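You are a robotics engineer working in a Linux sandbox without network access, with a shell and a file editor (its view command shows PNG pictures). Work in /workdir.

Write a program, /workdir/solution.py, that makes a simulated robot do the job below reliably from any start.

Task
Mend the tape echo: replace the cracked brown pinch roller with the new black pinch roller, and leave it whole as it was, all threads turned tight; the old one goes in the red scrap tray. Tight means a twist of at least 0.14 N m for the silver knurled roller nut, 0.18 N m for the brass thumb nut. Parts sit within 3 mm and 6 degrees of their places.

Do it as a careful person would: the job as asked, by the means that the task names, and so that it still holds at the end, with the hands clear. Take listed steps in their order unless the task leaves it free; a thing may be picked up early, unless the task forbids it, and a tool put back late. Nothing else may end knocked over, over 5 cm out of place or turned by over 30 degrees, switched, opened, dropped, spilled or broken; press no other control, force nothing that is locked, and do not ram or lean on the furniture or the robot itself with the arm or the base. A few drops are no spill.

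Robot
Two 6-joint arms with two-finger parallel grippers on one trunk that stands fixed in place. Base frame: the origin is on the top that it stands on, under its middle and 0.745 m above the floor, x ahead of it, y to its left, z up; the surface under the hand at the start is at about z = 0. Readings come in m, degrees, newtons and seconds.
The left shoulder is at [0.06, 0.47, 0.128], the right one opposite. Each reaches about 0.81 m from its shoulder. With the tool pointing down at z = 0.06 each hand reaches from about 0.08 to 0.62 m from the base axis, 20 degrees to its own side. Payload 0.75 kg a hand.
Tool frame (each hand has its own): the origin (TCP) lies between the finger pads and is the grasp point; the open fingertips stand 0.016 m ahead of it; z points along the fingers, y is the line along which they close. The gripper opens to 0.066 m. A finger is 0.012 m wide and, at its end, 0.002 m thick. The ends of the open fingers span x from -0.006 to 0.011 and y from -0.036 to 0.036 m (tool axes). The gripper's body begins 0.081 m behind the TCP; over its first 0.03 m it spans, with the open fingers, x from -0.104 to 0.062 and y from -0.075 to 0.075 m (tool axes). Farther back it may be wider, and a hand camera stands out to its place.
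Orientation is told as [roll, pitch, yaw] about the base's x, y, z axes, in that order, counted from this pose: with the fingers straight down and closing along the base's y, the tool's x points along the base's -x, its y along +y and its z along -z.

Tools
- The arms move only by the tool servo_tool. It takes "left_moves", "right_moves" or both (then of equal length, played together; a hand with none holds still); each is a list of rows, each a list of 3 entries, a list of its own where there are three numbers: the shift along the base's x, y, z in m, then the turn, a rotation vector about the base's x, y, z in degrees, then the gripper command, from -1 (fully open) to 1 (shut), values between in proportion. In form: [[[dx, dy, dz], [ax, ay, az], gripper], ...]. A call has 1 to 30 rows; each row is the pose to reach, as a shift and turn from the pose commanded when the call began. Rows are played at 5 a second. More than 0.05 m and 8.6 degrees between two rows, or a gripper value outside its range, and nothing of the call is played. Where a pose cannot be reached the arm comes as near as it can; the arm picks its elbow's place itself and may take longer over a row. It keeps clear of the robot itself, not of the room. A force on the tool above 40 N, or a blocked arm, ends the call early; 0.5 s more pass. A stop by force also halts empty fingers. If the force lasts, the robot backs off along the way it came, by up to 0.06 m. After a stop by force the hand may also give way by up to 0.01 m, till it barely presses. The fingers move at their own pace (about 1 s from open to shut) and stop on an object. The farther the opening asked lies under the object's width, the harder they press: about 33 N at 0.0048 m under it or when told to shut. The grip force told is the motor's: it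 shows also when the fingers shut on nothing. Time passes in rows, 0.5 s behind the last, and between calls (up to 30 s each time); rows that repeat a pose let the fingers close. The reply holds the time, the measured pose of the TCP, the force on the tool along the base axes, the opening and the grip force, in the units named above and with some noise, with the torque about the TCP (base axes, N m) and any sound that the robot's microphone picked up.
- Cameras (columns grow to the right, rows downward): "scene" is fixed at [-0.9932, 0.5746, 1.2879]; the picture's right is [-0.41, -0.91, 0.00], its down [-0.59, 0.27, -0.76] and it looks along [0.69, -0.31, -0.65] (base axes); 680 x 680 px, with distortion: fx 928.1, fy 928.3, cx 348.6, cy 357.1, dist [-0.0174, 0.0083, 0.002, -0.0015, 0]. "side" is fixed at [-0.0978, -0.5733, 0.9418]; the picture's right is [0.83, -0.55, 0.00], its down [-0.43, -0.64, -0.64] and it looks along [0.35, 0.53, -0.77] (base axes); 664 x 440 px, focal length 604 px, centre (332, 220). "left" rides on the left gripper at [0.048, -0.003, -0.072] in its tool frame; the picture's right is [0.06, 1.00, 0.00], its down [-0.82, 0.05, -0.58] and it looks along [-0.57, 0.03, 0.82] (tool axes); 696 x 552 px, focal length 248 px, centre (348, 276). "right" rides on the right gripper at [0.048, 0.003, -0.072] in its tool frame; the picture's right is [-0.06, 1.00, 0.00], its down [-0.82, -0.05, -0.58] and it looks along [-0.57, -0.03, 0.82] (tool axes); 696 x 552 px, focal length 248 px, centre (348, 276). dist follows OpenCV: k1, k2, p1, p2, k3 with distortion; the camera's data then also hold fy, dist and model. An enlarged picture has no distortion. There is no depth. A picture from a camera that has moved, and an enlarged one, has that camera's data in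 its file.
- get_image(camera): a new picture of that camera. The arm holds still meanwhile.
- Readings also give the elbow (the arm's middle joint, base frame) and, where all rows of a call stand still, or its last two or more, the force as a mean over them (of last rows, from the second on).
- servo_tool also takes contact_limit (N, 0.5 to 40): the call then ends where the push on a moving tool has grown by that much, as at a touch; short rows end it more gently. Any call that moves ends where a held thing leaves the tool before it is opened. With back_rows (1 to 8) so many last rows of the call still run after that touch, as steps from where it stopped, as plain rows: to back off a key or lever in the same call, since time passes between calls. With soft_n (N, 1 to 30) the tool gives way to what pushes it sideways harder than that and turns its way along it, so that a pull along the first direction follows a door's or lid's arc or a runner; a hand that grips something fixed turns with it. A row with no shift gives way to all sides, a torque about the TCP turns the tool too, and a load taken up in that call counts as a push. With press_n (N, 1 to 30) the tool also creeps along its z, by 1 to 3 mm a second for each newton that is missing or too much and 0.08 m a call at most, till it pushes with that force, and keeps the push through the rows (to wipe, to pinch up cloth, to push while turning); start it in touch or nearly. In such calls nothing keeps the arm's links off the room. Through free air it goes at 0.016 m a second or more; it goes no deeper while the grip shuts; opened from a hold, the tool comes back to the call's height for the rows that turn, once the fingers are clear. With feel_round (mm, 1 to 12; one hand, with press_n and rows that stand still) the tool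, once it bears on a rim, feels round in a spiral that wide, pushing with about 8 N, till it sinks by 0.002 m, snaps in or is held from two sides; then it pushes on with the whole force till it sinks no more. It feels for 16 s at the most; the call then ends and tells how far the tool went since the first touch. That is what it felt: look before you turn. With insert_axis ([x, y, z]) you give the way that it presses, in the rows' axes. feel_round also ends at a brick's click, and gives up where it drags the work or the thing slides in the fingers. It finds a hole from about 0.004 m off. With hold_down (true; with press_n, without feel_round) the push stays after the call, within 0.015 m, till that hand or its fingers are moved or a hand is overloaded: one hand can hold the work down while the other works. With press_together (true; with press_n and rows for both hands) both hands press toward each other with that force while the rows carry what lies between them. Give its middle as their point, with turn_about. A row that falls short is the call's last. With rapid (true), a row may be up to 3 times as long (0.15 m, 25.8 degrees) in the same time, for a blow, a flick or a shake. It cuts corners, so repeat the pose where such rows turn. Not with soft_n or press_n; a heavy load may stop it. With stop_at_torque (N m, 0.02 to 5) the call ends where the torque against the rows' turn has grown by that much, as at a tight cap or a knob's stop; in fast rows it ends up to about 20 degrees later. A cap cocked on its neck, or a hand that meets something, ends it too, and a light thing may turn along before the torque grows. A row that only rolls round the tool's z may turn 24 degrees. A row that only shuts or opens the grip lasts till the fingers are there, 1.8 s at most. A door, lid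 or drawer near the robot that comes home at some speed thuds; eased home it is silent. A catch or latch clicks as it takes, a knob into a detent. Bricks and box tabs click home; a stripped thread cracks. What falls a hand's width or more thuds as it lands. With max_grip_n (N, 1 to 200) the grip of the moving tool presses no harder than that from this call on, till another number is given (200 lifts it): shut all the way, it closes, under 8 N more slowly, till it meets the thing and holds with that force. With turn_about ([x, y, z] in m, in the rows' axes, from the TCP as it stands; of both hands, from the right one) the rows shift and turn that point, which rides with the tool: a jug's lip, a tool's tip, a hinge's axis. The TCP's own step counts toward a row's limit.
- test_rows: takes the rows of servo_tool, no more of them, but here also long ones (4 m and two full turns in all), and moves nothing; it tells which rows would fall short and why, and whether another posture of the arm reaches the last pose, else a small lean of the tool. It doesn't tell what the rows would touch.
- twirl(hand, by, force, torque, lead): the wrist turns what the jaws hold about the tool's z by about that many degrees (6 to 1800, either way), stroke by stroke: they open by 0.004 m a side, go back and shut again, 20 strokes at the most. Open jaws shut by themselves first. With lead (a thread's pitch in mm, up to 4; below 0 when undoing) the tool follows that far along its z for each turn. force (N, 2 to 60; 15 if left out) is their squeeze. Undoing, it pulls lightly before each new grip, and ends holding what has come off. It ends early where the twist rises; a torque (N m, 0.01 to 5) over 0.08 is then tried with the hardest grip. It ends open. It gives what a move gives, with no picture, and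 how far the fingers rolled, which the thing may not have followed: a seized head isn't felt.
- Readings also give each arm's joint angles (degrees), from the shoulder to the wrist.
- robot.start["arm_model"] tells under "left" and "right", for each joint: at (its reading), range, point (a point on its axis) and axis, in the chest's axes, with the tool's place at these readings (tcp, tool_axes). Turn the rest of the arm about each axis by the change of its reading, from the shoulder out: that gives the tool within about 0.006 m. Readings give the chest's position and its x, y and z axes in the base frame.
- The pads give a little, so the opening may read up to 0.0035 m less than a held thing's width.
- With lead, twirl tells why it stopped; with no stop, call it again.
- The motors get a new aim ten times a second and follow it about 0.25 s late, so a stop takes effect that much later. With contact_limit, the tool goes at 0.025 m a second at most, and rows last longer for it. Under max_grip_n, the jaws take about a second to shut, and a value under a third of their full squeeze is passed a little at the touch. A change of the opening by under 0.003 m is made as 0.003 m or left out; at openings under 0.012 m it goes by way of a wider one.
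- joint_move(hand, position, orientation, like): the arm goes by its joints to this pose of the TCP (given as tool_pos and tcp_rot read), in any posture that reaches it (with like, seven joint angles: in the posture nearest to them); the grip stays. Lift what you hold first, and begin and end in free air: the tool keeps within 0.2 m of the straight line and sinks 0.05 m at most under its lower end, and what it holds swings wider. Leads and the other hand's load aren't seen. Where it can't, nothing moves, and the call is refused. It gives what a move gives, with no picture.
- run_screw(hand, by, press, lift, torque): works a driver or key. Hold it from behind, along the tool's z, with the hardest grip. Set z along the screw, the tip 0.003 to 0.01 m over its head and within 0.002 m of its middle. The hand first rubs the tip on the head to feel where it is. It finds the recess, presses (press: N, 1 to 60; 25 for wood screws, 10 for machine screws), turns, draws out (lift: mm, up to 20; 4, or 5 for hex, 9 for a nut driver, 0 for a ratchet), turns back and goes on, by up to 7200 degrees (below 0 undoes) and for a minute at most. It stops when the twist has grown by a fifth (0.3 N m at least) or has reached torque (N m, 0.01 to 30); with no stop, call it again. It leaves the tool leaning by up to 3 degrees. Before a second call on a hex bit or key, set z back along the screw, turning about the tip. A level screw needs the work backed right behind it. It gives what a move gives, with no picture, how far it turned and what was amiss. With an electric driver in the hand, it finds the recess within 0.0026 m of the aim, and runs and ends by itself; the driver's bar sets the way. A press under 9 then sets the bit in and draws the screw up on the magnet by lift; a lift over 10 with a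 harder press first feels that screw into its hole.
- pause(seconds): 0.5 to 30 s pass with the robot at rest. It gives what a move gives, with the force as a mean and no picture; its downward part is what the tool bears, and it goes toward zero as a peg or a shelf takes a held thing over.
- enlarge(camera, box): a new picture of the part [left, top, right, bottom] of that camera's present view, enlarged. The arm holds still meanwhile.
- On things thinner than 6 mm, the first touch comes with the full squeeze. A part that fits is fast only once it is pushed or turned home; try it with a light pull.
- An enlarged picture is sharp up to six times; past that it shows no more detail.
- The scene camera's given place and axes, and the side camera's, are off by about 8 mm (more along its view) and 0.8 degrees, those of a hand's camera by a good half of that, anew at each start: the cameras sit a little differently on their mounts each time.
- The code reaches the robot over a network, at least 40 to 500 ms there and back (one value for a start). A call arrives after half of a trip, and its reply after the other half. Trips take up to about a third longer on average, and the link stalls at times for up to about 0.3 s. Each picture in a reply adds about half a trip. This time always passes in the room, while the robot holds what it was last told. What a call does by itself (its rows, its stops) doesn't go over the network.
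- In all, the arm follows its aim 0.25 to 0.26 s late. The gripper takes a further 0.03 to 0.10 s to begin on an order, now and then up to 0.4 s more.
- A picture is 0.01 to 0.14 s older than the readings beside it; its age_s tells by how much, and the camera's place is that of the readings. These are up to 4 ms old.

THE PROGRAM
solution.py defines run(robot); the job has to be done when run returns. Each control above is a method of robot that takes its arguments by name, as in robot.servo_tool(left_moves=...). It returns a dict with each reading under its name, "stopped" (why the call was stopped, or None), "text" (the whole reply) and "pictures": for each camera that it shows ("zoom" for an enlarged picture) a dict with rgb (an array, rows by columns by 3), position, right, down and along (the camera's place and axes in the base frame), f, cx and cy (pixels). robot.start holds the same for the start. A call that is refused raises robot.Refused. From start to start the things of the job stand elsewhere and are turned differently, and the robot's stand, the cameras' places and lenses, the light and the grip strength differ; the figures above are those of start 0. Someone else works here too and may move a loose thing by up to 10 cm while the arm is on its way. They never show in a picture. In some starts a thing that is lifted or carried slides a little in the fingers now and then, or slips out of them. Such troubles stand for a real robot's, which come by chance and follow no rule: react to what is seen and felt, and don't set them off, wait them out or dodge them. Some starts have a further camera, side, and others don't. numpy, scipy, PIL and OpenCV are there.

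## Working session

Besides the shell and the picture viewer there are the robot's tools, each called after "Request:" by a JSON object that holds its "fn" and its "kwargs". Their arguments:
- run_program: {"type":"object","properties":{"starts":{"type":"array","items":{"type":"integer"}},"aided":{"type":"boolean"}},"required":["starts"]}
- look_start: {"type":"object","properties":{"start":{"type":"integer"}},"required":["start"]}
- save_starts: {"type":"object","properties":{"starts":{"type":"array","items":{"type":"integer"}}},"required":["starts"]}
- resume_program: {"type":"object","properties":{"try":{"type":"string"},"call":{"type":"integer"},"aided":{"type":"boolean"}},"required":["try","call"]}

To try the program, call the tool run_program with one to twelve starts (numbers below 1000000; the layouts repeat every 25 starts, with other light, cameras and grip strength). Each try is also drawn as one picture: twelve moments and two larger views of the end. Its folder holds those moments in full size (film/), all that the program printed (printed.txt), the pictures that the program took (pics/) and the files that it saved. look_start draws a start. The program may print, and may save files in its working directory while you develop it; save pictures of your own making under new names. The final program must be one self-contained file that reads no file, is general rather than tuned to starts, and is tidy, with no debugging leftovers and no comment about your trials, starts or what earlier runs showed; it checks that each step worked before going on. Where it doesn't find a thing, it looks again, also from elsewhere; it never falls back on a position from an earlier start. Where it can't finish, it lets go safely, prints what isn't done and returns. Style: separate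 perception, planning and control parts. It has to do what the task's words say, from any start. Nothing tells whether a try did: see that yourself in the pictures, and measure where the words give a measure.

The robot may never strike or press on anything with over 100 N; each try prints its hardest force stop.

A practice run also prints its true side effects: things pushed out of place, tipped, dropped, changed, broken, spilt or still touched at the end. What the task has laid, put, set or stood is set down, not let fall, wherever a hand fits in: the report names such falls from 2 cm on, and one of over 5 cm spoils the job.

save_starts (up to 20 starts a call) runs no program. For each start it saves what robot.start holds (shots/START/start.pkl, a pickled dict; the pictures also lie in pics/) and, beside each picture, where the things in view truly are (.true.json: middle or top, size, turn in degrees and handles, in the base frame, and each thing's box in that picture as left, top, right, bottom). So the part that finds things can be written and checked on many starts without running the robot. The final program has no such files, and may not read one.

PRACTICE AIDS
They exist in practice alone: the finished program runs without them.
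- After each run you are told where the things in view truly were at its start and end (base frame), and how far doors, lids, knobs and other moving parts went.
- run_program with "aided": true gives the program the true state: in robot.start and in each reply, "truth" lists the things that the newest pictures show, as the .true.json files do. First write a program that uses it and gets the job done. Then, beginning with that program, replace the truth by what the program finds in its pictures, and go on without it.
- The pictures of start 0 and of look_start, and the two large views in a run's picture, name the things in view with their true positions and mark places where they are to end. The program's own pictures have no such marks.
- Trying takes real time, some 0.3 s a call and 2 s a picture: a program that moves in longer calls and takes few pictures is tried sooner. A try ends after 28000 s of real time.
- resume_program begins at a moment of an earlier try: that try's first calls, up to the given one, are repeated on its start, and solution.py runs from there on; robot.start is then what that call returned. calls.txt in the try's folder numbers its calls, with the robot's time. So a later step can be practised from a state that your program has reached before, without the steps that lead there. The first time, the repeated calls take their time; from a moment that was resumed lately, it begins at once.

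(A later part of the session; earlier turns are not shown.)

```bash
cd /workdir && cat src/g_work.py | head -520
```

```text
# ======================================================================
# Control: what one hand can do, checking by sight and by feel
# ======================================================================

# Places in the base frame from which a hand surveys its side of the table, and where it rests.
LOOKOUTS = {"right": ((0.24, -0.17), (0.36, -0.40), (0.30, -0.58), (0.35, -0.17), (0.16, -0.20), (0.26, -0.04),
                      (0.44, -0.45), (0.40, -0.66)),
            "left": ((0.28, 0.22), (0.30, 0.08), (0.38, 0.30), (0.20, 0.14), (0.32, 0.45), (0.42, 0.16))}
RESTS = {"right": (0.30, -0.45, 0.30), "left": (0.28, 0.42, 0.30)}
LOOKOUT_HEIGHT, LOOKOUT_PITCH = 0.29, 0.25

# Places over the deck, and rolls of the wrist, at which the right arm's joints are gauged.
GAUGING_VIEWS = (((-0.01, -0.05, 0.22), 50), ((-0.02, 0.01, 0.20), 150),
                 ((0.0, -0.07, 0.19), -50), ((-0.01, -0.02, 0.19), -150))

# How far aside from where its pins are seen a part is tried on them, in rounds of five tries.
PROBES = [np.vstack([np.zeros((2, 3)), ring((0, 0, 0), aside, 3)[:, :3]])
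          for aside in (0.0013, -0.0013, 0.0025, -0.0025)]

STROKE = 165.0             # the wrist rolls between plus and minus so many degrees
TWIST_MARGIN = 0.09        # N m for the friction and the noise in the wrist's reading


class Worker:
    """A hand and its camera at work on the bench."""

    def __init__(self, robot, side, bench):
        self.hand, self.bench = Hand(robot, side), bench
        self.shunned = []      # tool poses at which taking a part has failed
        self.sure = False      # whether the newest picture fixed the hand at the deck
        self.fixed_at = np.inf  # the joints' angles when that was last so
        self.astray = False    # whether the deck has to be searched for anew

    # ---- moving about

    def rise_to(self, height):
        hand = self.hand
        if hand.position[2] < height - 0.002:
            hand.move(hand.eased(at_height(hand.pose, height)), speed=0.012 if hand.load else 0.025)

    def travel(self, goal):
        """Goes up, over and down to a pose in free air."""
        hand = self.hand
        height = passing_height(hand, goal, self.bench)
        self.rise_to(height)
        if hand.adrift:
            hand.anchor()
            self.rise_to(height)
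        over = [hand.eased(at_height(goal, height))] if goal[2, 3] < height else []
        hand.move(*over, goal, speed=0.028 if hand.load else 0.035)
        if hand.miss(goal) > 0.015:
            hand.adrift = True
            raise Setback("the arm fell short")

    def lookout(self, place):
        return self.hand.eased(self.hand.frame @ down_pose((*place, LOOKOUT_HEIGHT), 0, LOOKOUT_PITCH))

    def views_of(self, point, height):
        views = [plan_view(self.hand, np.array(point, float), height, side) for side in (0, 1.6, -1.6)]
        return [view for view in views if view is not None]

    def rest(self):
        self.travel(self.hand.frame @ down_pose(RESTS[self.hand.side], 0))

    def back_off(self):
        """Gets clear of whatever the hand was at, keeping hold of a load."""
        self.hand.adrift = True
        if self.hand.load:
            self.hand.move(self.hand.eased(raised(self.hand.pose, 0.02)), speed=0.012)
        else:
            self.let_go()

    # ---- seeing

    def find_mount(self):
        """Finds how the camera sits on the hand, from where it sees the open fingers."""
        hand, fits = self.hand, []
        hand.anchor()
        for place in LOOKOUTS[hand.side][:3]:
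            hand.move(self.lookout(place))
            fits.append(find_fingers(hand.look(masked=False), hand.told_mount))
            if fits[-1].share > 0.88:
                break
        fit = max(fits, key=lambda fit: fit.share)
        if fit.share < 0.7:
            raise Setback("the fingers are not in sight")
        hand.mount = inv(fit.pose)

    def _adopt(self, fit):
        """Takes the hand's pose from a fit of the deck."""
        fit.picture.camera = inv(fit.pose)
        self.hand.frame = fit.picture.camera @ inv(self.hand.modelled @ self.hand.mount)
        self.fixed_at = self.hand.joints

    def _adopt_landmark(self, seen, true):
        """Corrects the hand's place by a point that was seen aside from where it is."""
        self.hand.frame = pose(true - seen) @ self.hand.frame

    def see_deck(self, picture):
        """Fixes the hand at the deck. While the joints hardly turn, the readings tell its lean well."""
        lean = 0.005 if abs(self.hand.joints - self.fixed_at).max() < 0.15 else 0.012
        for spread, blurs, share in (([0.002] * 3 + [lean] * 3, FINE, 0.62), ([0.01] * 3 + [0.05] * 3, COARSE, 0.75)):
            fit = fit_in(picture, self.bench.deck_model, np.eye(4), spread, self.hand.position, blurs)
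            if fit.share > share and fit.matched > 25 and fit.doubt < 0.0028:
                self._adopt(fit)
                return True
        return False

    def search_deck(self, views):
        hand = self.hand
        for view in views:
            hand.move(hand.eased(at_height(hand.pose, max(hand.position[2], 0.26))), view)
            picture = hand.look()
            fit = find_deck(picture, self.bench, carry(hand.frame, grid((0.08, 0.55), (-0.5, 0.3), 0.012)))
            if fit:
                self._adopt(fit)
                self.astray = False
                return
        raise Setback("the tape echo is not in sight")

    def insist_on_deck(self):
        if not self.sure:
            self.astray = True
            raise Setback("the tape echo is not where it was")

    def calibrate(self, views):
        """Finds the joints' offsets from how the deck looks from here and from some more views."""
        hand, sightings, mount = self.hand, [], self.hand.mount
        deck = inv(hand.frame)

        def misses(x):
            level = flat_pose((deck[0, 3] + x[6], deck[1, 3] + x[7], 0), yaw_of(deck) + x[8])
            off = [twist(hand.arm.forward(joints + x[:6])[0], level @ camera @ inv(pose((*x[9:], 0)) @ mount))
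                   for joints, camera in sightings]
            return np.r_[(off / np.repeat([0.001, 0.008], 3)).ravel(),
                         x / [0.02, 0.015, 0.02, 0.05, 0.05, 0.04, 0.04, 0.04, 0.1, 0.001, 0.0005]]

        for view in [None] + views:
            if view is not None:
                hand.move(hand.eased(view))
            picture = hand.look()
            if self.see_deck(picture):
                sightings.append((hand.joints, picture.camera))
                found = least_squares(misses, np.zeros(11), loss="soft_l1").x
                hand.offsets, hand.mount = found[:6], pose((*found[9:], 0)) @ mount
                hand.frame = picture.camera @ inv(hand.modelled @ hand.mount)
        if len(sightings) < 2:
            raise Setback("the tape echo could not be measured")

    def see_load(self, picture):
        """Measures how the load sits in the fingers.

        One picture tells its depth only roughly, so that is taken as known unless it has shifted.
        """
        hand, part = self.hand, self.hand.load
        guess = hand.pose @ hand.held
        fit = fit_part(picture, part, guess, 0.002, 0.0001, 0.03, share=0.5)
        steady = fit and abs(guess[:3, :3] @ fit.state[:3] @ hand.pose[:3, 0]) < 0.0012
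        offers = [(fit, 0.12)] if steady else []
        if not steady or fit.share < 0.85:
            offers += [(fit_part(picture, part, guess, 0.002, 0.003, 0.05), 0.03),
                       (fit_part(picture, part, guess, 0.006, 0.005, 0.25, COARSE[2:]), 0)]
        offers = [(fit.share + bonus, fit.place) for fit, bonus in offers if fit and norm(fit.state[:2]) < 0.012]
        if offers:
            hand.held = inv(hand.pose) @ max(offers, key=lambda offer: offer[0])[1]
        if isinstance(part, Disc) and self.holds_square:
            top = carry(hand.held, (0, 0, part.height))
            hand.held = pose(top, FINGERS_DOWN) @ pose((0, 0, -part.height))
        picture.cover(carry(hand.pose @ hand.held, part.hull()))

    @property
    def holds_square(self):
        return lean_of(self.hand.held) < np.radians(5)

    def observe(self, by_deck=True):
        """Takes a picture and corrects by it the load's place in the fingers and the hand's place at the deck."""
        picture = self.hand.look()
        if self.hand.load:
            self.see_load(picture)
        if by_deck:
            self.sure = DECK_BODY.gaps(self.hand.position)[0] < 0.06 and self.see_deck(picture)
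        return picture

    def _note(self, part, place):
        part.pose = evened_out(part, place, self.bench, carry(self.hand.pose, self.hand.mount[:3, 3]))

    def see(self, part):
        """Looks whether a part is about where it is thought to be, and notes where it is."""
        picture = self.observe()
        if part.on_pins:
            self.insist_on_deck()
        fit = (fit_part(picture, part, part.pose, 0.003, 0.001 if self.sure else 0.004, 0.05)
               or fit_part(picture, part, part.pose, 0.012, 0.005, 0.2, COARSE[2:]))
        if fit:
            self._note(part, fit.place)
        else:
            self.astray |= not self.sure and part.position[2] > DECK_TOP / 2
            part.forget()
        return bool(fit)

    def spot(self, part, picture, around):
        """Searches the newest picture for a part, checking each likely place in an enlarged picture."""
        for guess in likely_poses(picture, part, self.bench, around, 0.3):
            times = min(6, 42 * norm(guess[:3, 3] - picture.camera[:3, 3]) / picture.f / part.extent.max())
            close = self.hand.enlarge(picture, guess[:3, 3], times) if times > 1.3 else picture
            fit = fit_part(close, part, guess, 0.006, 0.006, 0.2, COARSE, part.TELLING_SHARE)
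            if fit and (isinstance(part, Box) or abs(fit.place - guess)[2, 3] < 0.012):
                self._note(part, fit.place)
                return True
        return False

    def survey(self, part, count):
        """Maps the bare table from the first lookouts, and finds a part on it."""
        for place in LOOKOUTS[self.hand.side][:count]:
            self.travel(self.lookout(place))
            picture = self.hand.look()
            self.bench.table.add(picture)
            if part.pose is None:
                self.spot(part, picture, self.hand.position)

    def search(self, part):
        """Looks for a part from above where it last was, and then from all over this side of the table."""
        views = [self.lookout(place) for place in LOOKOUTS[self.hand.side]]
        if part.last_pose is not None:
            last = part.last_pose[:3, 3]
            views = self.views_of(last * [1, 1, 0], 0.3) + sorted(views, key=lambda view: norm(view[:3, 3] - last))
        for view in views:
            self.travel(view)
            if self.spot(part, self.observe(), view[:3, 3]):
                return True
        return False

    # ---- taking and leaving

    def can_take(self, part):
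        return plan_grip(self.hand, part, part.pose, self.bench) is not None

    def reach_for(self, part, roll=0.0):
        """Brings the open fingers around a part."""
        hand = self.hand
        hand.open_to(part.width + SPARE)
        for _ in range(4):
            expected = part.pose
            plan = plan_grip(hand, part, expected, self.bench, self.shunned, roll)
            if not plan:
                part.forget()
                raise Setback(f"the {hand.side} hand has no way to take the {part.name}")
            grip = inv(expected) @ plan[0]
            self.travel(hand.eased(backed(plan[0], 0.05)))
            self._confirm(part)
            near = norm(twist(part.pose, expected) * np.repeat([1, 0.06], 3)) < 0.012
            if near and best_tool(hand, [(part.pose @ grip, 0)], part, part.pose, self.bench):
                break
        else:
            raise Setback(f"the {part.name} is hard to get at")
        hand.settle(backed(part.pose @ grip, part.grip_depth + 0.006), 0.001)
        self._confirm(part)
        goal = part.pose @ grip
        hand.settle(backed(goal, part.grip_depth + 0.005), 0.0007)
        self.shunned.append(goal)
        if hand.advance(goal[:3, 3] - hand.position, 0.008) > 0.004:
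            raise Setback(f"the fingers met something at the {part.name}")
        hand.settle(goal, 0.0006, 3)

    def _confirm(self, part):
        if not self.see(part):
            raise Setback(f"the {part.name} is not where it was")

    def close_on(self, part, force):
        self.hand.grip(0, force)
        if abs(self.hand.opening - part.width) > 0.003:
            raise Setback(f"the fingers did not close on the {part.name}")
        self.shunned.clear()

    def take(self, part):
        if isinstance(part, Nut) and part.on_pins:
            self.unscrew(part)
        else:
            self.reach_for(part)
            self.close_on(part, part.SQUEEZE)
            self.hand.take_up(part)

    def _tool_over(self, place, height, roll):
        """The pose of the tool that holds the load so high above a pose."""
        plan = plan_put(self.hand, place, self.bench, roll)
        if not plan:
            raise Setback(f"the {self.hand.side} hand has no way to put the {self.hand.load.name} there")
        return raised(plan[0], height)

    def line_up(self, place, hover, tolerance, roll=0.0, by_deck=True):
        """Brings the load to just above a pose, and corrects that by sight."""
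        hand = self.hand
        self.travel(hand.eased(self._tool_over(place, hover + 0.005, roll)))
        for last in (False, False, False, False, True):
            self.observe(by_deck)
            goal = place @ inv(hand.held)
            if isinstance(hand.load, Disc):
                goal = place @ flat_pose((0, 0, 0), yaw_of(hand.pose) - yaw_of(goal)) @ inv(hand.held)
            goal = raised(goal, hover)
            if last or hand.miss(goal) < 1.5 * tolerance:
                break
            hand.settle(goal, tolerance)
            if norm(hand.error(goal)[:3]) > 0.006:
                raise self._obstacle_at(place)

    def _obstacle_at(self, place):
        """Notes that the load cannot be laid at a place, and gives that as a setback."""
        self.bench.table.strike(carry(place, self.hand.load.hull()))
        return Setback(f"something is in the way of the {self.hand.load.name}")

    def lower_to(self, height, step=0.005):
        """Lowers the load till it is at a height or is held up; gives how far above that height it is."""
        above = (self.hand.pose @ self.hand.held)[2, 3] - height
        return self.hand.advance((0, 0, -above), step, 0.001) if above > 0 else above

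    def let_go(self):
        """Leaves the load, if there is one, and draws the fingers back."""
        hand = self.hand
        if hand.load:
            hand.unload()
        if hand.command > 0.99:
            hand.grip(hand.opening + SPARE)
        hand.move(hand.eased(backed(hand.pose, 0.05)), speed=0.015)

    def put(self, place):
        """Sets the load down on a level surface and looks that it stays there."""
        part = self.hand.load
        self.line_up(place, 0.012, 0.0015)
        if self.lower_to(place[2, 3] - (0.0005 if self.sure else 0.008), 0.004) > 0.018:
            raise self._obstacle_at(place)
        self.let_go()
        self.see(part)

    def lay_aside(self):
        """Lays down the load, if there is one, where it is not in the way."""
        if self.hand.load:
            place = plan_rest(self.hand, self.hand.load, self.bench)
            if place is None:
                raise Setback(f"there is no room to lay the {self.hand.load.name} aside")
            self.put(place)

    def probes(self, roll=0.0):
        """Lowers the load at its pins again and again, each time a little elsewhere; yields when it sinks in."""
        part = self.hand.load
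        for asides in PROBES:
            sighted = isinstance(part, Nut) and self.sight_pin(part, roll)
            for aside in asides:
                self.line_up(pose(aside) @ part.home, part.perch - part.home[2, 3] + 0.0025, 0.0003, roll, not sighted)
                self.insist_on_deck()
                if isinstance(part, Nut) and not self.holds_square:
                    raise Setback(f"the {part.name} has tipped in the fingers")
                if self.lower_to(part.perch - 0.005, 0.003) < 0.0032:
                    yield
        raise Setback(f"the {part.name} does not go on")

    def slip_on(self, height):
        """Lowers the load onto its pins till it is at a height."""
        for _ in self.probes():
            if self.lower_to(height, 0.007) < 0.002:
                return

    def clip_on(self, part):
        """Presses the load onto its clips till it is heard to snap home, or else withstands a light pull."""
        self.hand.sounds.clear()
        self.slip_on(part.home[2, 3] + 0.0012)
        if not self.hand.press_till("snap") and self.comes_away():
            raise Setback(f"the {part.name} did not snap home")

    def install(self, part):
        """Puts a part in its own place, makes it fast and looks that it sits there."""
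        if isinstance(part, Nut):
            if self.hand.load:
                self.start_thread(part)
            else:
                self.reach_for(part)
            self.screw_down(part)
        elif isinstance(part, Disc):
            self.slip_on(part.home[2, 3] + 0.002)
        elif isinstance(part, Lid):
            self.slip_on(part.home[2, 3])
        else:
            self.clip_on(part)
        self.let_go()
        if not (self.see(part) and part.at_home):
            raise Setback(f"the {part.name} is not in its place")
        if isinstance(part, Lid):
            part.pose = find_play(self.hand.look(), self.bench, self.hand.position)

    # ---- threads

    def sight_pin(self, nut, roll):
        """Looks past the held nut at its pin, from nearly where it will be lowered; gives whether that was seen."""
        self.travel(self.hand.eased(self._tool_over(nut.home, 0.024, roll) @ pose((-0.02, 0, 0))))
        tip = find_pin(self.observe(), nut)
        if self.sure and tip is not None:
            self._adopt_landmark(tip, at_height(nut.home, nut.pin_top)[:3, 3])
        return self.sure and tip is not None

    def regrip(self, nut, to):
        """Opens the fingers, rolls the wrist back and centres the hand on a nut again."""
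        hand = self.hand
        hand.open_to(nut.width + 0.009)
        hand.roll(to, wait=1)
        fit = fit_part(hand.look(), nut, nut.pose, 0.003, 0.003, 0.02, share=0.68)
        if fit:
            self._adopt_landmark(fit.place[:3, 3], nut.position)
        hand.settle(down_pose(nut.position + [0, 0, GRIP_HEIGHT], yaw_of(hand.pose)), 0.0007, 3)

    def stroke(self, to, **options):
        """Rolls the wrist to an angle, following the thread; gives the turns made and whether the twist rose."""
        hand = self.hand
        before = hand.joints[5]
        stop = hand.roll(to, lift=Nut.PITCH * (before - np.radians(to)) / (2 * np.pi), **options)
        return abs(hand.joints[5] - before) / (2 * np.pi), bool(stop)

    def comes_away(self, pull=0.004):
        """Pulls lightly at what the fingers grip, for as long as it yields, and goes back if it is fast."""
        hand, gripping = self.hand, self.hand.pose
        for more in (0, 0.001, 0.002, 0.003):
            before = hand.position[2]
            hand.nudge(raised(hand.pose, pull + more), learn=False)
            if hand.position[2] > gripping[2, 3] + 0.003:
                return True
            if more and hand.position[2] < before + 0.00025:
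                break
        hand.move(gripping, learn=False)
        return False

    def unscrew(self, nut):
        """Turns a nut off its thread, and ends holding it."""
        hand = self.hand
        self.reach_for(nut, np.radians(STROKE - 15))
        turns = nut.turns
        for _ in range(14):
            self.close_on(nut, 30 if turns < 1 else 20)
            turns += self.stroke(-STROKE)[0]
            nut.pose = nut.undone_by(turns)
            held = inv(hand.pose) @ nut.pose
            spare = turns - nut.TURNS - 0.4
            if spare > 0 and self.comes_away(min(0.004 + 0.0015 * spare, 0.009)):
                nut.pose = hand.pose @ held
                hand.take_up(nut)
                return
            self.regrip(nut, STROKE)
        raise Setback(f"the {nut.name} does not come off")

    def start_thread(self, nut):
        """Sets the held nut on its pin and turns it till it stays there."""
        hand = self.hand
        for _ in self.probes(np.radians(15 - STROKE)):
            hand.bear_down(0.004)
            made, _ = self.stroke(STROKE, may_stop=True, stop_at_torque=0.1)
            if not self.comes_away():
                hand.unload().pose = nut.undone_by(nut.TURNS - made)
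                return

    def screw_down(self, nut):
        """Runs a nut down its thread and turns it tight; takes it off again if it binds."""
        turns = nut.turns
        for _ in range(12):
            nut.pose = nut.undone_by(turns)
            self.regrip(nut, -STROKE)
            self.close_on(nut, 20)
            if turns > nut.TURNS - 2:
                self.hand.bear_down(0.003)
            made, stiff = self.stroke(STROKE, rate=23.5 if turns > 2 else 12, may_stop=True, stop_at_torque=0.1)
            turns -= made
            if stiff and turns < 2.4 and self.tighten(nut):
                nut.pose = nut.home
                return
        self.let_go()
        self.unscrew(nut)
        raise Setback(f"the {nut.name} does not get tight")

    def tighten(self, nut):
        """Turns on in small steps till the wrist reads the twist asked, and its own friction on top."""
        hand, wanted, twists = self.hand, nut.tight + TWIST_MARGIN, [0.0] * 3
        hand.grip(0, 33)
        while len(twists) < 30 and np.degrees(hand.joints[5]) < STROKE + 3:
            hand.roll(np.degrees(hand.joints[5] + hand.lead[5]) + (1.2 if twists[-1] < wanted + 0.04 else 0))
            twists.append(hand.torque)
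            if np.mean(twists[-3:]) >= wanted:
                return True
        return False
```

```bash
cd /workdir && cat src/h_job.py; cat src/e_plan.py
```

```text
# ======================================================================
# The job
# ======================================================================

ATTEMPTS = 9


class Repair:
    """The steps of the repair. One hand works at a time, and each step can be begun again after a setback."""

    def __init__(self, robot):
        self.setbacks = (Setback, robot.Refused)
        self.bench = Bench()
        self.right, self.left = Worker(robot, "right", self.bench), Worker(robot, "left", self.bench)
        self.busy = self.right

    def steps(self):
        bench = self.bench
        upper = [*bench.thumb_nuts, bench.lid, bench.cover, bench.roller_nut, bench.spacer]
        return ([("find the tape echo", self.find_deck), ("find the new roller", self.survey_right),
                 ("find the scrap tray", self.survey_left)]
                + [(f"take off the {part.name}", partial(self.set_aside, part)) for part in upper]
                + [("put the old roller in the scrap tray", self.scrap_old_roller)]
                + [(f"fit the {part.name}", partial(self.fit, part)) for part in [bench.new_roller] + upper[::-1]]
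                + [("take the hands away", self.finish)])

    def attempt(self, *actions):
        """Does some actions, freeing the hand and beginning again after each setback."""
        for again in range(ATTEMPTS):
            try:
                if again:
                    self.busy.back_off()
                for action in actions:
                    action()
                return True
            except self.setbacks as setback:
                print(f"Setback: {setback}")
        return False

    def give_up(self):
        """Lays down what is held and takes the hand away."""
        self.attempt(self.busy.lay_aside)
        self.attempt(self.busy.rest)

    # ---- sharing the work between the hands

    def other(self, worker):
        return self.left if worker is self.right else self.right

    def fitter(self, part):
        """The hand that takes a part off its pins and puts it on: the right one, but for a nut far to the left."""
        left, right = (norm(part.home[:3, 3] - worker.hand.shoulder) for worker in (self.left, self.right))
        return self.left if part in self.bench.thumb_nuts and left < right - 0.03 else self.right

    def turn_to(self, worker):
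        if worker is not self.busy:
            self.busy.rest()
            self.busy = worker
        return worker

    def locate(self, part):
        """Searches for a part whose place is not known, with the busy hand and then with the other."""
        if part.pose is None and not self.busy.search(part):
            if self.busy.hand.load or not self.turn_to(self.other(self.busy)).search(part):
                raise Setback(f"the {part.name} is not in sight")

    def regain_deck(self):
        """Searches for the deck if it was not seen where it stood; a load that blocks the view is laid down."""
        worker, idle = self.busy, self.other(self.busy).hand
        if not worker.astray:
            return
        if isinstance(worker.hand.load, Box):
            worker.lay_aside()
        before = worker.hand.frame
        worker.search_deck(worker.views_of((0, 0, DECK_TOP), 0.26))
        shift = at_height(levelled(worker.hand.frame @ inv(before)), 0)
        if norm(shift[:3, 3]) > 0.015 or abs(yaw_of(shift)) > 0.06:
            idle.frame = shift @ idle.frame
            self.bench.follow_deck(shift)

    def fetch(self, worker, part):
        """Gets a part into a worker's hand, by way of the other hand where that is needed."""
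        helper = self.other(worker)
        if part not in (worker.hand.load, helper.hand.load):
            self.locate(part)
            if part.on_pins:
                direct = worker is self.fitter(part)
            else:
                direct = worker.can_take(part) or not helper.can_take(part)
            self.turn_to(worker if direct else helper).take(part)
        if helper.hand.load is part:
            place = plan_handover(helper.hand, worker.hand, part, self.bench)
            if place is None:
                raise Setback(f"there is no place to hand over the {part.name}")
            helper.put(place)
            self.locate(part)
            self.turn_to(worker).take(part)

    def fetch_square(self, worker, part):
        """Fetches a part; a disc that sits askew in the fingers is laid down flat and taken again."""
        self.fetch(worker, part)
        if isinstance(part, Disc):
            worker.travel(raised(worker.hand.pose, 0.02))
            worker.observe()
            if not worker.holds_square:
                self.set_aside(part)
                self.fetch(worker, part)

    # ---- the steps

    def find_deck(self):
        right, left = self.right, self.left
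        right.find_mount()
        left.find_mount()
        left.rest()
        right.search_deck([right.lookout(place) for place in LOOKOUTS["right"]])
        right.calibrate([down_pose(place, right.hand.bearing(np.array(place)) - np.radians(roll))
                         for place, roll in GAUGING_VIEWS])

    def survey_right(self):
        right, roller = self.turn_to(self.right), self.bench.new_roller
        right.survey(roller, 3)
        if roller.pose is None and not right.search(roller):
            raise Setback("the new roller is not in sight")

    def survey_left(self):
        left = self.turn_to(self.left)
        left.hand.frame = self.right.hand.frame
        views = left.views_of((-0.02, 0.02, DECK_TOP), 0.26)
        left.search_deck(views)
        left.calibrate(views[1:])
        left.survey(self.bench.tray, 2)
        self.bench.leaflet.pose = find_leaflet(self.bench, left.hand.frame)
        self.locate(self.bench.tray)

    def set_aside(self, part):
        self.fetch(self.fitter(part), part)
        self.busy.lay_aside()
        self.locate(part)

    def scrap_old_roller(self):
        left, roller, tray = self.left, self.bench.old_roller, self.bench.tray
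        self.fetch(left, roller)
        if tray.pose is not None:
            left.travel(left.hand.eased(down_pose(tray.position + [0, 0, 0.13], left.hand.bearing(tray.position))))
            left.see(tray)
        self.locate(tray)
        left.put(raised(tray.pose, tray.FLOOR))
        self.locate(roller)
        if not tray.holds(roller):
            raise Setback("the old roller is not in the tray")

    def fit(self, part):
        worker = self.fitter(part)
        if part is not self.busy.hand.load:
            self.locate(part)
        if not (isinstance(part, Nut) and part.on_thread):
            self.fetch_square(worker, part)
        self.turn_to(worker).install(part)

    def finish(self):
        self.busy.rest()


def run(robot):
    repair = Repair(robot)
    steps = repair.steps()
    for done, (_, step) in enumerate(steps):
        if not repair.attempt(repair.regain_deck, step):
            repair.give_up()
            print("Not done: " + "; ".join(name for name, _ in steps[done:]))
            return
    print("Done: the tape echo has its new pinch roller, and the old one is in the scrap tray.")

# ======================================================================
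# Planning: grips, places and ways that are clear and within reach
# ======================================================================

SPARE = 0.014              # how much wider than a part the fingers open
GRIP_HEIGHT = 0.018        # the TCP above a disc's lower face
LID_PITCH = np.radians(20)  # lets the camera see the deck's front edge past the held lid

# Places on the deck's top where a disc can wait: clear of the lid, and under it.
OUTER_SLOTS = ((-0.085, -0.060), (-0.085, -0.110))
INNER_SLOTS = ((-0.043, 0.028), (0.040, 0.028), (-0.043, -0.075), (0.040, -0.075), (-0.043, 0.075),
               (0.040, 0.075), (-0.030, 0.113), (0.030, 0.113), (0.030, -0.113))


def grips(part):
    """The ways to hold a part: tool poses in its frame, each with its cost."""
    if isinstance(part, Lid):
        middle = (0, 0, part.height + 0.012)
        return [(down_pose(middle, yaw, pitch) @ pose((-0.003, 0, -0.008)), cost)
                for yaw, pitch, cost in ((0, LID_PITCH, 0), (0, 0, 3), (0, -0.4, 4), (np.pi, -LID_PITCH, 5))]
    if isinstance(part, Box):
        return [(down_pose((0, 0, part.height - 0.004), yaw, pitch), 6 * abs(pitch))
                for yaw in (np.pi / 2, -np.pi / 2) for pitch in (0, 0.3, -0.3)]
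    ways = []
    for pitch in np.radians(np.arange(-48, 49, 12)):
        tool = down_pose((0, 0, part.height / 2), 0, pitch) @ pose((-0.004 * (pitch != 0), 0, 0))
        for higher in np.arange(0, part.height - 0.0095, 0.004):
            lowest = carry(tool, BLADE_TIP)[:, 2].min()
            tool = backed(tool, (GRIP_HEIGHT - FINGERTIP + higher - lowest) / np.cos(pitch))
            ways += [(flat_pose((0, 0, 0), yaw) @ tool, 1.5 * (pitch != 0) + abs(pitch) + 200 * higher)
                     for yaw in np.radians(np.arange(0, 360, 10))]
    return ways


def best_tool(hand, options, part, place, bench, roll=0.0):
    """Of tool poses with costs at a part's place, the cheapest that is clear and within reach, with its cost."""
    tools = np.array([tool for tool, _ in options])
    opening = min(part.width + SPARE, FULL_OPENING)
    points = np.vstack([gripper_points(opening), WRIST]) @ tools[:, :3, :3].transpose(0, 2, 1) + tools[:, None, :3, 3]
    solids = [solid for solid in bench.solids(part) if solid.gaps(tools[0, :3, 3])[0] < 0.2] or [DECK_BODY]
    beside = np.linalg.norm(points - tools[:, None, :3, 3], axis=2) < 0.05
    floor = np.where(beside, carry(place, part.hull())[:, 2].min() + 0.0005, 0.012)
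    free = (clearance(points, solids) > 0.0005) & (points[..., 2] > floor).all(1)
    crowding = np.clip(1 - clearance(points + [0, 0, 0.006], solids) / 0.0075, 0, 1)
    costs = [cost + 1.5 * lean_of(tool) + 3 * crowded + 0.2 * abs(hand.roll_at(tool) - roll)
             for (tool, cost), crowded in zip(options, crowding)]
    best = None
    for k in np.argsort(costs):
        tool = tools[k]
        if best and costs[k] >= best[1]:
            break
        if free[k] and tool[2, 2] < -np.cos(np.radians(50)):
            approach = np.vstack([points[k] - back * tool[:3, 2] for back in (0.015, 0.03, 0.05)])
            room = min(hand.room_at(raised(tool, up), opening) for up in (0, 0.02))
            if room > 0 and clearance(approach, solids) > 0:
                cost = costs[k] + 500 * max(0.007 - room, 0)
                best = (tool, cost) if not best or cost < best[1] else best
    return best


def plan_grip(hand, part, place, bench, shunned=(), roll=0.0):
    """How to take a part at a pose, away from the tool poses at which that has failed."""
    options = [(place @ grip, cost) for grip, cost in grips(part)]
    for failed in shunned:
        options = [(tool, cost + 2 * (tool[:3, 1] @ failed[:3, 1]) ** 8) for tool, cost in options]
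    return best_tool(hand, options, part, place, bench, roll)


def plan_put(hand, place, bench, roll=0.0):
    """How to hold the load so that it is just above a pose; a disc may lie turned any way."""
    yaws = np.radians(np.arange(0, 360, 15)) if isinstance(hand.load, Disc) else [0]
    lowest = carry(inv(hand.held), gripper_points(hand.load.width + SPARE))[:, 2].min()
    options = [(place @ flat_pose((0, 0, max(0.003, 0.002 - lowest)), yaw) @ inv(hand.held), 0) for yaw in yaws]
    return best_tool(hand, options, hand.load, place, bench, roll)


def free_slots(part, bench):
    """The places on the deck where a disc can wait without being in the way."""
    needs_lid_on = part in bench.thumb_nuts or bench.lid.at_home
    places = [pose((*slot, DECK_TOP)) for slot in OUTER_SLOTS + (() if needs_lid_on else INNER_SLOTS)]
    others = [other for other in bench.parts if other is not part and other.pose is not None]
    return [place for place in places
            if all(other.gaps(place[:3, 3])[0] > part.radius + 0.012 or other.top < DECK_TOP for other in others)]


def table_spots(hand, part, bench):
    """Poses on the bare table that have room for a part, the handiest first."""
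    places = hand.shoulder * [1, 1, 0] + grid((-0.52, 0.52), (-0.52, 0.52), 0.012)
    distance = np.linalg.norm((places - hand.shoulder)[:, :2], axis=1)
    places = places[(distance > 0.2) & (distance < 0.5) & (bench.table.room_at(places) > part.extent.min())]
    others = [other for other in bench.parts if other is not part and other.pose is not None]
    inside = grid(*np.outer(part.extent, (-1, 1)), 0.012)
    spots = []
    for yaw in np.radians([0, 20, -20, 45, -45, 70, -70]) if isinstance(part, Box) else [0]:
        points = places[:, None] + carry(flat_pose((0, 0, 0), yaw), inside)
        room = bench.table.room_at(points).min(1)
        for other in others + [DECK_BODY]:
            wanted = 0.045 if other is bench.new_roller else 0.015
            room = np.minimum(room, other.gaps(points)[0].min(1) - wanted)
        cost = np.linalg.norm(places, axis=1) + 0.03 * abs(yaw) + 12 * np.clip(0.035 - room, 0, 1)
        spots += [(cost[k], flat_pose(places[k], yaw)) for k in np.flatnonzero(room > 0.008)]
    return [spot for _, spot in sorted(spots, key=lambda spot: spot[0])[:300:5]]


def hinders(hand, part, place, bench):
    """Whether a part laid at a place would make the new roller harder to take."""
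    roller = bench.new_roller
    if part is roller or roller.pose is None or roller.on_pins:
        return False
    before, after = [plan_grip(hand, roller, roller.pose, state) for state in (bench, bench.supposing(part, place))]
    return bool(before) and (not after or after[1] > before[1] + 0.3)


def plan_rest(hand, part, bench):
    """Where to lay the load aside so that the same hand can take it again, with ease if that can be."""
    slots = free_slots(part, bench) if isinstance(part, Disc) else []
    slots.sort(key=lambda place: norm(place[:3, 3] - hand.position) + 0.1 * (tuple(place[:2, 3]) in OUTER_SLOTS))
    makeshifts = []
    for places in (lambda: slots, lambda: table_spots(hand, part, bench)):
        for place in places():
            again = plan_put(hand, place, bench) and plan_grip(hand, part, place, bench)
            if again:
                if again[1] < 2.2 and not hinders(hand, part, place, bench):
                    return place
                makeshifts.append(place)
    return makeshifts[0] if makeshifts else None


def plan_handover(giver, taker, part, bench):
    """The place on the deck where one hand best leaves its load for the other."""
    offers = []
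    for place in free_slots(part, bench):
        put = plan_put(giver, place, bench)
        grip = put and plan_grip(taker, part, place, bench)
        if grip:
            offers.append((put[1] + grip[1] + 3 * norm(place[:3, 3] - taker.shoulder), place))
    return min(offers, key=lambda offer: offer[0])[1] if offers else None


def plan_view(hand, target, height, side):
    """A pose from which the camera, so high above a point, sees it clear of the fingers; or None.

    side is the angle by which the hand is turned out of the arm's plane.
    """
    bearing = hand.bearing(target)
    upright = down_pose((0, 0, 0), bearing + side)[:3, :3]
    clear = upright @ [-0.15, 0, 1]
    for short in sorted(np.arange(-0.2, 0.3, 0.02), key=abs):
        sight = np.array([short * np.cos(bearing), short * np.sin(bearing), -height])
        rotation = Rotation.align_vectors([sight], [clear])[0].as_matrix() @ upright
        view = pose(target - sight - rotation @ hand.mount[:3, 3], rotation)
        if hand.reaches(view):
            return view
    return None


def clear_height(hand, start, goal, bench):
    """How high the TCP has to be for the gripper and its load to pass over everything between two poses.

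    On a long way a load gets more room, since it may slide in the fingers.
    """
    points = gripper_points(hand.span)
    if hand.load:
        points = np.vstack([points, carry(hand.held, hand.load.hull()), hand.held[:3, 3]])
    leg = twist(goal, start)
    is_long = norm(leg[:2]) > 0.04
    rolled = hand.roll_at(goal) - hand.joints[5]
    if abs(rolled) > np.pi:
        spins = [-rolled * share for share in np.linspace(0, 1, 40)]
        tools = [twisted(start, np.r_[leg[:3] * k / 39, 0, 0, spin]) for k, spin in enumerate(spins)]
    else:
        tools = [twisted(start, leg * share) for share in np.linspace(0, 1, 12 + int(norm(leg[:2]) / 0.01))]
    swept = np.vstack([carry(at_height(tool, 0), points) for tool in tools])
    floor = np.full(len(swept), 0.035 if is_long else -0.01)
    for solid in bench.solids():
        near = solid.gaps(swept * [1, 1, 0] + [0, 0, solid.position[2]])[0] < 0.012
        floor[near] = np.maximum(floor[near], solid.top)
    return (floor - swept[:, 2]).max() + (0.022 if is_long and hand.load else 0.009)


def passing_height(hand, goal, bench):
    """The height at which to go to a goal, allowing for the lean that the arm's reach demands up there."""
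    height = clear_height(hand, hand.pose, goal, bench)
    ends = [hand.eased(at_height(end, max(height, end[2, 3]))) for end in (hand.pose, goal)]
    return max(height, clear_height(hand, *ends, bench))
```

```bash
cd /workdir && cat src/f_hand.py; cat src/a_head.py
```

```text
# ======================================================================
# Control: one arm, its true pose and its motions
# ======================================================================

ROW_TURN = np.radians(6)
ROLL_RANGE = np.radians(170)
HARDEST_PUSH = 35          # N, a little under the force at which the robot stops


class Setback(Exception):
    """Something went wrong that a new attempt may mend."""


class Kinematics:
    """The arm's six turning joints, from the model that the robot tells.

    The left arm mirrors the right one; its angles are counted so that both turn the same way.
    """

    JOINTS = [0, 1, 3, 4, 5, 6]

    def __init__(self, start, side):
        model = start["arm_model"][side]
        chest = pose(start["chest position"], np.array(start["chest axes"]).T)
        self.senses = np.array([-1, 1, 1, -1, 1, -1]) if side == "left" else np.ones(6)
        axes = np.array(model["axis"])[self.JOINTS] @ chest[:3, :3].T * self.senses[:, None]
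        self.axes = axes / np.linalg.norm(axes, axis=1)[:, None]
        self.points = carry(chest, np.array(model["point"])[self.JOINTS])
        self.rest = self.angles(model["at"])
        self.limits = np.sort([self.angles(ends) for ends in np.transpose(model["range"])], axis=0).T
        self.limits[5] = -np.inf, np.inf
        self.tool = chest @ pose(model["tcp"], Rotation.from_matrix(np.array(model["tool_axes"]).T).as_matrix())
        self.shoulder = self.points[1]

    def angles(self, readings):
        return np.radians(readings)[self.JOINTS] * self.senses

    def forward(self, joints):
        """The tool's pose and the Jacobian."""
        chain, points, axes = np.eye(4), [], []
        for point, axis, rotation in zip(self.points, self.axes, turn(self.axes * (joints - self.rest)[:, None])):
            points.append(carry(chain, point))
            axes.append(chain[:3, :3] @ axis)
            chain = chain @ pose(point - rotation @ point, rotation)
        tool = chain @ self.tool
        return tool, np.hstack([np.cross(axes, tool[:3, 3] - np.array(points)), axes]).T

    def inverse(self, goal, joints):
        """The joint angles near the given ones that come closest to a pose."""
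        for _ in range(40):
            tool, jacobian = self.forward(joints)
            step = np.linalg.solve(jacobian.T @ jacobian + 1e-5 * np.eye(6), jacobian.T @ twist(goal, tool))
            joints = np.clip(joints + step / max(1, abs(step).max() / 0.4), *self.limits.T)
            if abs(step).max() < 1e-5:
                break
        return joints


class Friction:
    """Learns, joint by joint, the command's lead at which the joint is at ease (its sag) and the play around that.

    Both grow with the lever by which the arm's weight bears on the joint.
    """

    SAG = np.radians([0, -1.13, -0.37, 0, 0, 0])
    PLAY = np.radians([0.17, 1.01, 0.44, 0.12, 0.19, 0.18])
    LEVER = np.array([0, 0.4, 0.28, 0, 0, 0])
    GROWTH = np.radians([(0, 0), (-3.35, 1.65), (-2, 1), (0, 0), (0, 0), (0, 0)])

    def __init__(self, arm):
        self.arm = arm
        self.state = np.stack([self.SAG, self.PLAY], 1)
        self.covariance = np.array([np.diag([(0.4 * play) ** 2, (0.25 * play) ** 2]) for play in self.PLAY])

    def _at(self, joints):
        return self.state + self.GROWTH * (abs(self.arm.forward(joints)[1][2]) - self.LEVER)[:, None]

    def lead(self, joints, push=0.0):
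        sag, play = self._at(joints).T
        return sag + push * np.clip(play, 0.3 * self.PLAY, 2.5 * self.PLAY)

    def forget(self, share):
        self.covariance[:, 0, 0] += (share * self.PLAY) ** 2

    def learn(self, joints, push, lead):
        """Takes in the leads at which the joints that were pushed one way came to rest."""
        expected = self._at(joints)
        for j in np.flatnonzero(push):
            covariance, sense = self.covariance[j], np.array([1.0, push[j]])
            covariance += np.diag([(0.06 * self.PLAY[j]) ** 2, (0.03 * self.PLAY[j]) ** 2])
            gain = covariance @ sense / (sense @ covariance @ sense + (0.15 * self.PLAY[j]) ** 2)
            self.state[j] += gain * (lead[j] - sense @ expected[j])
            covariance -= np.outer(gain, sense @ covariance)


class Hand:
    """One arm. Its poses are true ones in the deck's frame: the readings corrected by what its camera saw."""

    def __init__(self, robot, side):
        self.robot, self.side = robot, side
        self.arm = Kinematics(robot.start, side)
        self.friction = Friction(self.arm)
        self.offsets = np.zeros(6)      # true joint angles less their readings
        self.frame = np.eye(4)          # takes the robot's base frame to the deck's
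        self.command = -1.0
        self.load, self.held = None, np.eye(4)
        self.sounds = set()
        self._take(robot.start)
        self.aim, self.adrift = self.read, True
        self.told_mount = inv(self.read) @ Picture(robot.start["pictures"][side]).told
        self.mount = self.told_mount

    # ---- readings

    def _take(self, reply):
        self.reply = reply
        self.sounds.update(re.findall(r"\w+", str(reply.get("heard", ""))))
        rotation = Rotation.from_euler("xyz", self._reading("tcp_rot"), degrees=True).as_matrix()
        self.read = pose(self._reading("tool_pos"), rotation @ FINGERS_DOWN)
        self.joints = self.arm.inverse(self.read, self.arm.angles(self._reading("joint angles")))
        return reply

    def _reading(self, name):
        return self.reply[f"{self.side}_{name}"]

    @property
    def opening(self):
        return self._reading("gripper_width")

    @property
    def unloaded(self):
        return norm(self.force) < 6

    @property
    def force(self):
        """The force on the tool along the deck's axes."""
        return self.frame[:3, :3] @ self._reading("ft_force")

    @property
    def torque(self):
        """The twist that the hand exerts in the sense that turns a nut on."""
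        return -np.dot(self._reading("moment"), self.read[:3, 2])

    @property
    def modelled(self):
        """The pose in the base frame that the readings and the joints' offsets give."""
        return self.arm.forward(self.joints + self.offsets)[0]

    @property
    def pose(self):
        return self.frame @ self.modelled

    @property
    def position(self):
        return self.pose[:3, 3]

    @property
    def shoulder(self):
        return carry(self.frame, self.arm.shoulder)

    @property
    def lead(self):
        """How far each joint's command lies ahead of the joint."""
        return self.arm.inverse(self.aim, self.joints) - self.joints

    @property
    def easy_aim(self):
        """The command that just holds the arm where it is."""
        return self.arm.forward(self.joints + self.friction.lead(self.joints))[0]

    # ---- reach

    def _joints_for(self, goal, near):
        return self.arm.inverse(inv(self.frame) @ goal, near + self.offsets) - self.offsets

    def bearing(self, place):
        return np.arctan2(*(place[:2] - self.shoulder[:2])[::-1])

    def roll_at(self, goal):
        """About the angle of the wrist's last joint at a pose."""
        return wrap(self.bearing(goal[:3, 3]) - yaw_of(goal))

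    @property
    def span(self):
        """The wider of the fingers' opening and the opening that they are about to take."""
        return max(self.opening, (1 - self.command) / 2 * FULL_OPENING)

    def room_at(self, goal, opening):
        """The room between the gripper and the robot's body at a pose; none if the joints cannot take that pose."""
        bearing = wrap(self.bearing(goal[:3, 3]) - yaw_of(self.frame))
        joints = self._joints_for(goal, np.array([bearing, 0, 1.4, 0, 1.5, self.roll_at(goal)]))
        miss = twist(goal, self.frame @ self.arm.forward(joints + self.offsets)[0])
        inside = (joints > self.arm.limits[:, 0] + 0.03) & (joints < self.arm.limits[:, 1] - 0.03)
        if not (norm(miss[:3]) < 0.001 and norm(miss[3:]) < 0.01 and inside.all() and joints[2] > np.radians(17)
                and abs(wrap(joints[5])) <= ROLL_RANGE):
            return 0.0
        gripper = carry(self.arm.forward(joints + self.friction.lead(joints))[0], gripper_points(opening))
        return clearance(gripper, ROBOT_BODY)

    def reaches(self, goal):
        return self.room_at(goal, self.span) > 0

    def eased(self, goal):
        """A pose in free air, with the fingers swung outward as far as the arm's reach demands."""
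        bearing = self.bearing(goal[:3, 3])
        for angle in np.radians(np.arange(0, 46, 3)):
            leaning = twisted(goal, np.r_[0, 0, 0, angle * np.sin(bearing), -angle * np.cos(bearing), 0])
            if self.reaches(leaning):
                return leaning
        return goal

    @property
    def focus(self):
        """The point in the tool's frame that has to be right: the fingertips, or the mouth of the load."""
        return carry(self.held, self.load.mouth) if self.load else np.array([0, 0, FINGERTIP])

    def error(self, goal):
        """The twist to a goal, its shift taken at the focus."""
        return twist(goal @ pose(self.focus), self.pose @ pose(self.focus))

    def miss(self, goal):
        """The distance to a goal, with height and turns counting for less than sideways shifts."""
        lever = self.load.half.max() if self.load else 0.03
        return norm(self.error(goal) * [1, 1, 0.3, 0.005, 0.005, lever])

    # ---- pictures

    def look(self, masked=True):
        picture = Picture(self.robot.get_image(camera=self.side)["pictures"][self.side])
        picture.camera = self.pose @ self.mount
        return self._masked(picture) if masked else picture

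    def enlarge(self, picture, point, times):
        """An enlarged picture of what the newest picture shows around a point."""
        size = np.array(picture.clear.shape[::-1])
        corner = np.clip(picture.project(point) - size / times / 2, 0, size - size / times)
        box = [int(edge) for edge in np.r_[corner, corner + size / times]]
        close = Picture(self.robot.enlarge(camera=self.side, box=box)["pictures"]["zoom"])
        close.camera = picture.camera @ inv(picture.told) @ close.told
        return self._masked(close)

    def _masked(self, picture):
        for hull in finger_hulls(self.opening):
            picture.cover(carry(self.pose, hull))
        return picture

    # ---- motions

    def play(self, steps, may_stop=False, **options):
        """Plays rows, given as twists from the commanded pose, and keeps track of that pose."""
        rows = [[step[:3].tolist(), np.degrees(step[3:]).tolist(), self.command] for step in steps]
        stop = self._take(self.robot.servo_tool(**{f"{self.side}_moves": rows}, **options))["stopped"]
        if stop or "out of reach" in self.reply["text"]:
            self.aim, self.adrift = self.easy_aim, True
        else:
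            self.aim = twisted(self.aim, steps[-1])
        if self.load and self.opening < self.load.width - 0.005:
            lost = self.unload()
            lost.forget()
            raise Setback(f"the {lost.name} slipped out of the fingers")
        if stop and not may_stop:
            raise Setback(stop)
        return stop

    def anchor(self):
        """Makes the commanded pose known again, by commanding one outright. For free air only."""
        angles = np.round(Rotation.from_matrix(self.easy_aim[:3, :3] @ FINGERS_DOWN).as_euler("xyz", degrees=True), 1)
        position = np.round(self.easy_aim[:3, 3], 4)
        self._take(self.robot.joint_move(hand=self.side, position=position.tolist(), orientation=angles.tolist(),
                                         like=self._reading("joint angles")))
        self.aim = pose(position, Rotation.from_euler("xyz", angles, degrees=True).as_matrix() @ FINGERS_DOWN)
        self.adrift = False

    def move(self, *goals, speed=0.035, learn=True):
        """Goes along straight legs, by so many metres a row, leading each joint through its friction."""
        path, here = [self.joints], self.pose
        for goal in goals:
            if len(path) > 1:
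                path.append(path[-1])
            path += self._leg(here, goal, path[-1], speed)
            here = goal
        self._follow(path, learn)

    def _leg(self, start, goal, joints, speed):
        """The joint angles along a straight leg, with the wrist rolling the way that its range allows."""
        leg, marks = twist(goal, start), [joints]
        count = int(np.ceil(max(norm(leg[:3]) / speed, norm(leg[3:]) / ROW_TURN, 1e-6)))
        for k in range(1, count + 1):
            marks.append(self._joints_for(twisted(start, leg * k / count), marks[-1]))
        marks = np.array(marks)
        detour = np.clip(wrap(marks[-1, 5]), -ROLL_RANGE, ROLL_RANGE) - marks[-1, 5]
        marks[:, 5] += np.linspace(0, detour, count + 1)
        rows = max(count, int(np.ceil((2 * np.pi - norm(leg[3:])) / ROW_TURN))) if abs(detour) > np.pi else count
        at = np.linspace(0, count, rows + 1)[1:]
        return list(np.stack([np.interp(at, np.arange(count + 1), joint) for joint in marks.T], 1))

    def _follow(self, path, learn):
        steps = np.diff(path, axis=0)
        pushes = np.sign(steps) * (abs(steps) > np.radians(0.03))
        aims = [joints + self.friction.lead(joints, push) for joints, push in zip(path[1:], pushes)]
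        peak = aims[-1]
        aims += [peak, peak, path[-1] + self.friction.lead(path[-1])]
        while aims:
            steps, here = [], self.aim
            for aim in (self.arm.forward(joints)[0] for joints in aims[:26]):
                gap = twist(aim, here)
                count = int(np.ceil(max(norm(gap[:3]) / 0.049, norm(gap[3:]) / np.radians(8.4), 1e-6)))
                steps += [twist(twisted(here, gap * k / count), self.aim) for k in range(1, count + 1)]
                here = aim
                aims.pop(0)
                if len(steps) >= 26:
                    break
            self.play(steps)
        self.friction.forget(min(0.3, 0.5 * abs(path[-1] - path[0]).max()))
        if learn and self.unloaded and (abs(path[-1] - self.joints) < self.friction.PLAY + 0.005).all():
            self.friction.learn(self.joints, pushes[-1], peak - self.joints)

    def nudge(self, goal, slack=0.0, learn=True, relax=True):
        """Takes a small step to a goal: up or down by the shoulder, sideways by the wrist with its little friction."""
        error = (self.error(goal).reshape(2, 3) @ self.frame[:3, :3]).ravel()
        tool, jacobian = self.arm.forward(self.joints + self.offsets)
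        jacobian[:3] += np.cross(jacobian[3:].T, tool[:3, :3] @ self.focus).T
        rows, used = ([0, 1, 2, 5], [1, 3, 4, 5]) if abs(error[2]) > slack else ([0, 1, 5], [3, 4, 5])
        step = np.zeros(6)
        step[used] = 0.9 * np.linalg.lstsq(jacobian[np.ix_(rows, used)], error[rows], rcond=0.05)[0]
        push = np.sign(step) * (abs(step) > np.radians([0, 0.03, 0, 0.04, 0.04, 0.15]))
        before, kept = self.joints, self.joints + self.lead
        peak, easy = [np.where(push, before + step + self.friction.lead(before, way), kept) for way in (push, 0)]
        self.play([twist(self.arm.forward(aim)[0], self.aim) for aim in (peak, peak, peak, easy if relax else peak)])
        if learn and self.unloaded:
            stuck = (self.joints - before) * push < np.minimum(0.2 * abs(step), np.radians(0.04))
            self.friction.learn(before, push, peak - self.joints + stuck * push * np.radians(0.15))

    def settle(self, goal, tolerance=0.0004, tries=5):
        """Brings the tool to a goal that is near."""
        for _ in range(tries):
            error = self.error(goal)
            if norm(error[:3]) > 0.004 or norm(error[3:5]) > np.radians(1.3):
                self.move(goal, speed=0.012)
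            elif self.miss(goal) > tolerance:
                self.nudge(goal, 2 * tolerance)
            else:
                break

    def advance(self, shift, step=0.005, overshoot=0.0):
        """Goes by a shift in steps so short that the soft arm presses only lightly on what it meets.

        Gives the distance that was left when it was held up.
        """
        start, length = self.pose, norm(shift)
        way, done, stalls = np.asarray(shift) / length, 0.0, 0
        while done < length - 0.0007 and stalls < (2 if length - done > 0.0015 else 1):
            wanted = min(done + step, length + overshoot) + 0.002 * stalls
            goal = twisted(start, np.r_[way * wanted, 0, 0, 0])
            if length < 0.008 or step < 0.0035:
                self.nudge(goal, learn=False)
            else:
                self.move(goal, speed=0.004, learn=False)
            before, done = done, (self.position - start[:3, 3]) @ way
            share = (done - before) / (wanted - before)
            if share < 0.5 and self.force @ way < -10:
                break
            stalls = stalls + 1 if share < 0.25 else 0
        return length - done

    def bear_down(self, depth):
        """Leans on what is under the hand, so that it follows that far down if it gives way."""
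        self.nudge(raised(self.pose, -depth), learn=False, relax=False)

    def press_till(self, sound):
        """Pushes straight down, harder step by step, and then eases off; gives whether the sound was heard."""
        start = self.aim
        while sound not in self.sounds and self.force[2] < HARDEST_PUSH and (start - self.aim)[2, 3] < 0.04:
            force = np.array(self._reading("ft_force"))
            step = np.r_[0.0003 * force[:2], -0.004 if force[2] < 15 else -0.0015, 0, 0, 0]
            if self.play([step] * 2, may_stop=True):
                return sound in self.sounds
        self.play([twist(start, self.aim)] * 2)
        return sound in self.sounds

    def roll(self, to, rate=23.5, wait=0, lift=0.0, **options):
        """Turns the wrist's last joint, and nothing else, to an angle in degrees."""
        by = np.radians(to) - self.joints[5] - self.lead[5]
        count = max(1, int(np.ceil(abs(by) / np.radians(rate))))
        steps = [np.r_[0, 0, lift, self.aim[:3, 2] * by] * k / count for k in range(1, count + 1)]
        return self.play([np.zeros(6)] * wait + steps, **options)

    # ---- the fingers

    def open_to(self, opening):
        """Sets the opening that the fingers take with the next motion."""
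        self.command = float(np.clip(1 - 2 * opening / FULL_OPENING, -1, 1))

    def grip(self, opening, force=None):
        self.open_to(opening)
        self.play([np.zeros(6)], **({"max_grip_n": force} if force else {}))

    def take_up(self, part):
        self.load, self.held = part, inv(self.pose) @ part.pose
        part.forget()

    def unload(self):
        part, self.load = self.load, None
        part.pose = self.pose @ self.held
        return part
"""Mend the tape echo: swap its pinch roller and close it up again."""
import re
from copy import copy
from functools import partial

import cv2
import numpy as np
from scipy.optimize import least_squares
from scipy.spatial.transform import Rotation

# ======================================================================
# Geometry
# ======================================================================

FINGERS_DOWN = np.diag([-1.0, 1.0, -1.0])


def pose(position=(0, 0, 0), rotation=None):
    matrix = np.eye(4)
    matrix[:3, 3] = position
    if rotation is not None:
        matrix[:3, :3] = rotation
    return matrix


def turn(rotvec):
    return Rotation.from_rotvec(rotvec).as_matrix()


def rotvec(matrix):
    return Rotation.from_matrix(matrix[:3, :3]).as_rotvec()


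def flat_pose(position, yaw):
    return pose(position, turn([0, 0, yaw]))


def down_pose(position, yaw, pitch=0.0):
    """A tool pose with the fingers down; a pitch swings them back under the camera."""
    return pose(position, turn([0, 0, yaw]) @ turn([0, pitch, 0]) @ FINGERS_DOWN)


def yaw_of(matrix):
    return np.arctan2(-matrix[0, 1], matrix[1, 1])


def levelled(matrix):
    return flat_pose(matrix[:3, 3], yaw_of(matrix))


def lean_of(matrix):
    """The angle between a pose's z axis and the vertical line."""
    return np.arccos(min(1.0, abs(matrix[2, 2])))


def inv(matrix):
    return np.linalg.inv(matrix)


def carry(matrix, points):
    return np.asarray(points, float) @ matrix[:3, :3].T + matrix[:3, 3]


def twist(goal, now):
    """The shift and the rotation vector that take one pose to another."""
    return np.r_[goal[:3, 3] - now[:3, 3], rotvec(goal[:3, :3] @ now[:3, :3].T)]


def twisted(matrix, step):
    return pose(matrix[:3, 3] + step[:3], turn(step[3:]) @ matrix[:3, :3])


def raised(matrix, height):
    return pose(matrix[:3, 3] + [0, 0, height], matrix[:3, :3])


def backed(tool, distance):
    """A tool pose drawn back along the fingers."""
    return tool @ pose((0, 0, -distance))


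def at_height(matrix, height):
    return raised(matrix, height - matrix[2, 3])


def grid(xs, ys, step, z=0.0):
    x, y = np.meshgrid(*[np.arange(low, high + step / 2, step) for low, high in (xs, ys)], indexing="ij")
    return np.stack([x.ravel(), y.ravel(), np.full(x.size, z)], 1)


def norm(vector):
    return float(np.linalg.norm(vector))


def wrap(angle):
    return (angle + np.pi) % (2 * np.pi) - np.pi
```

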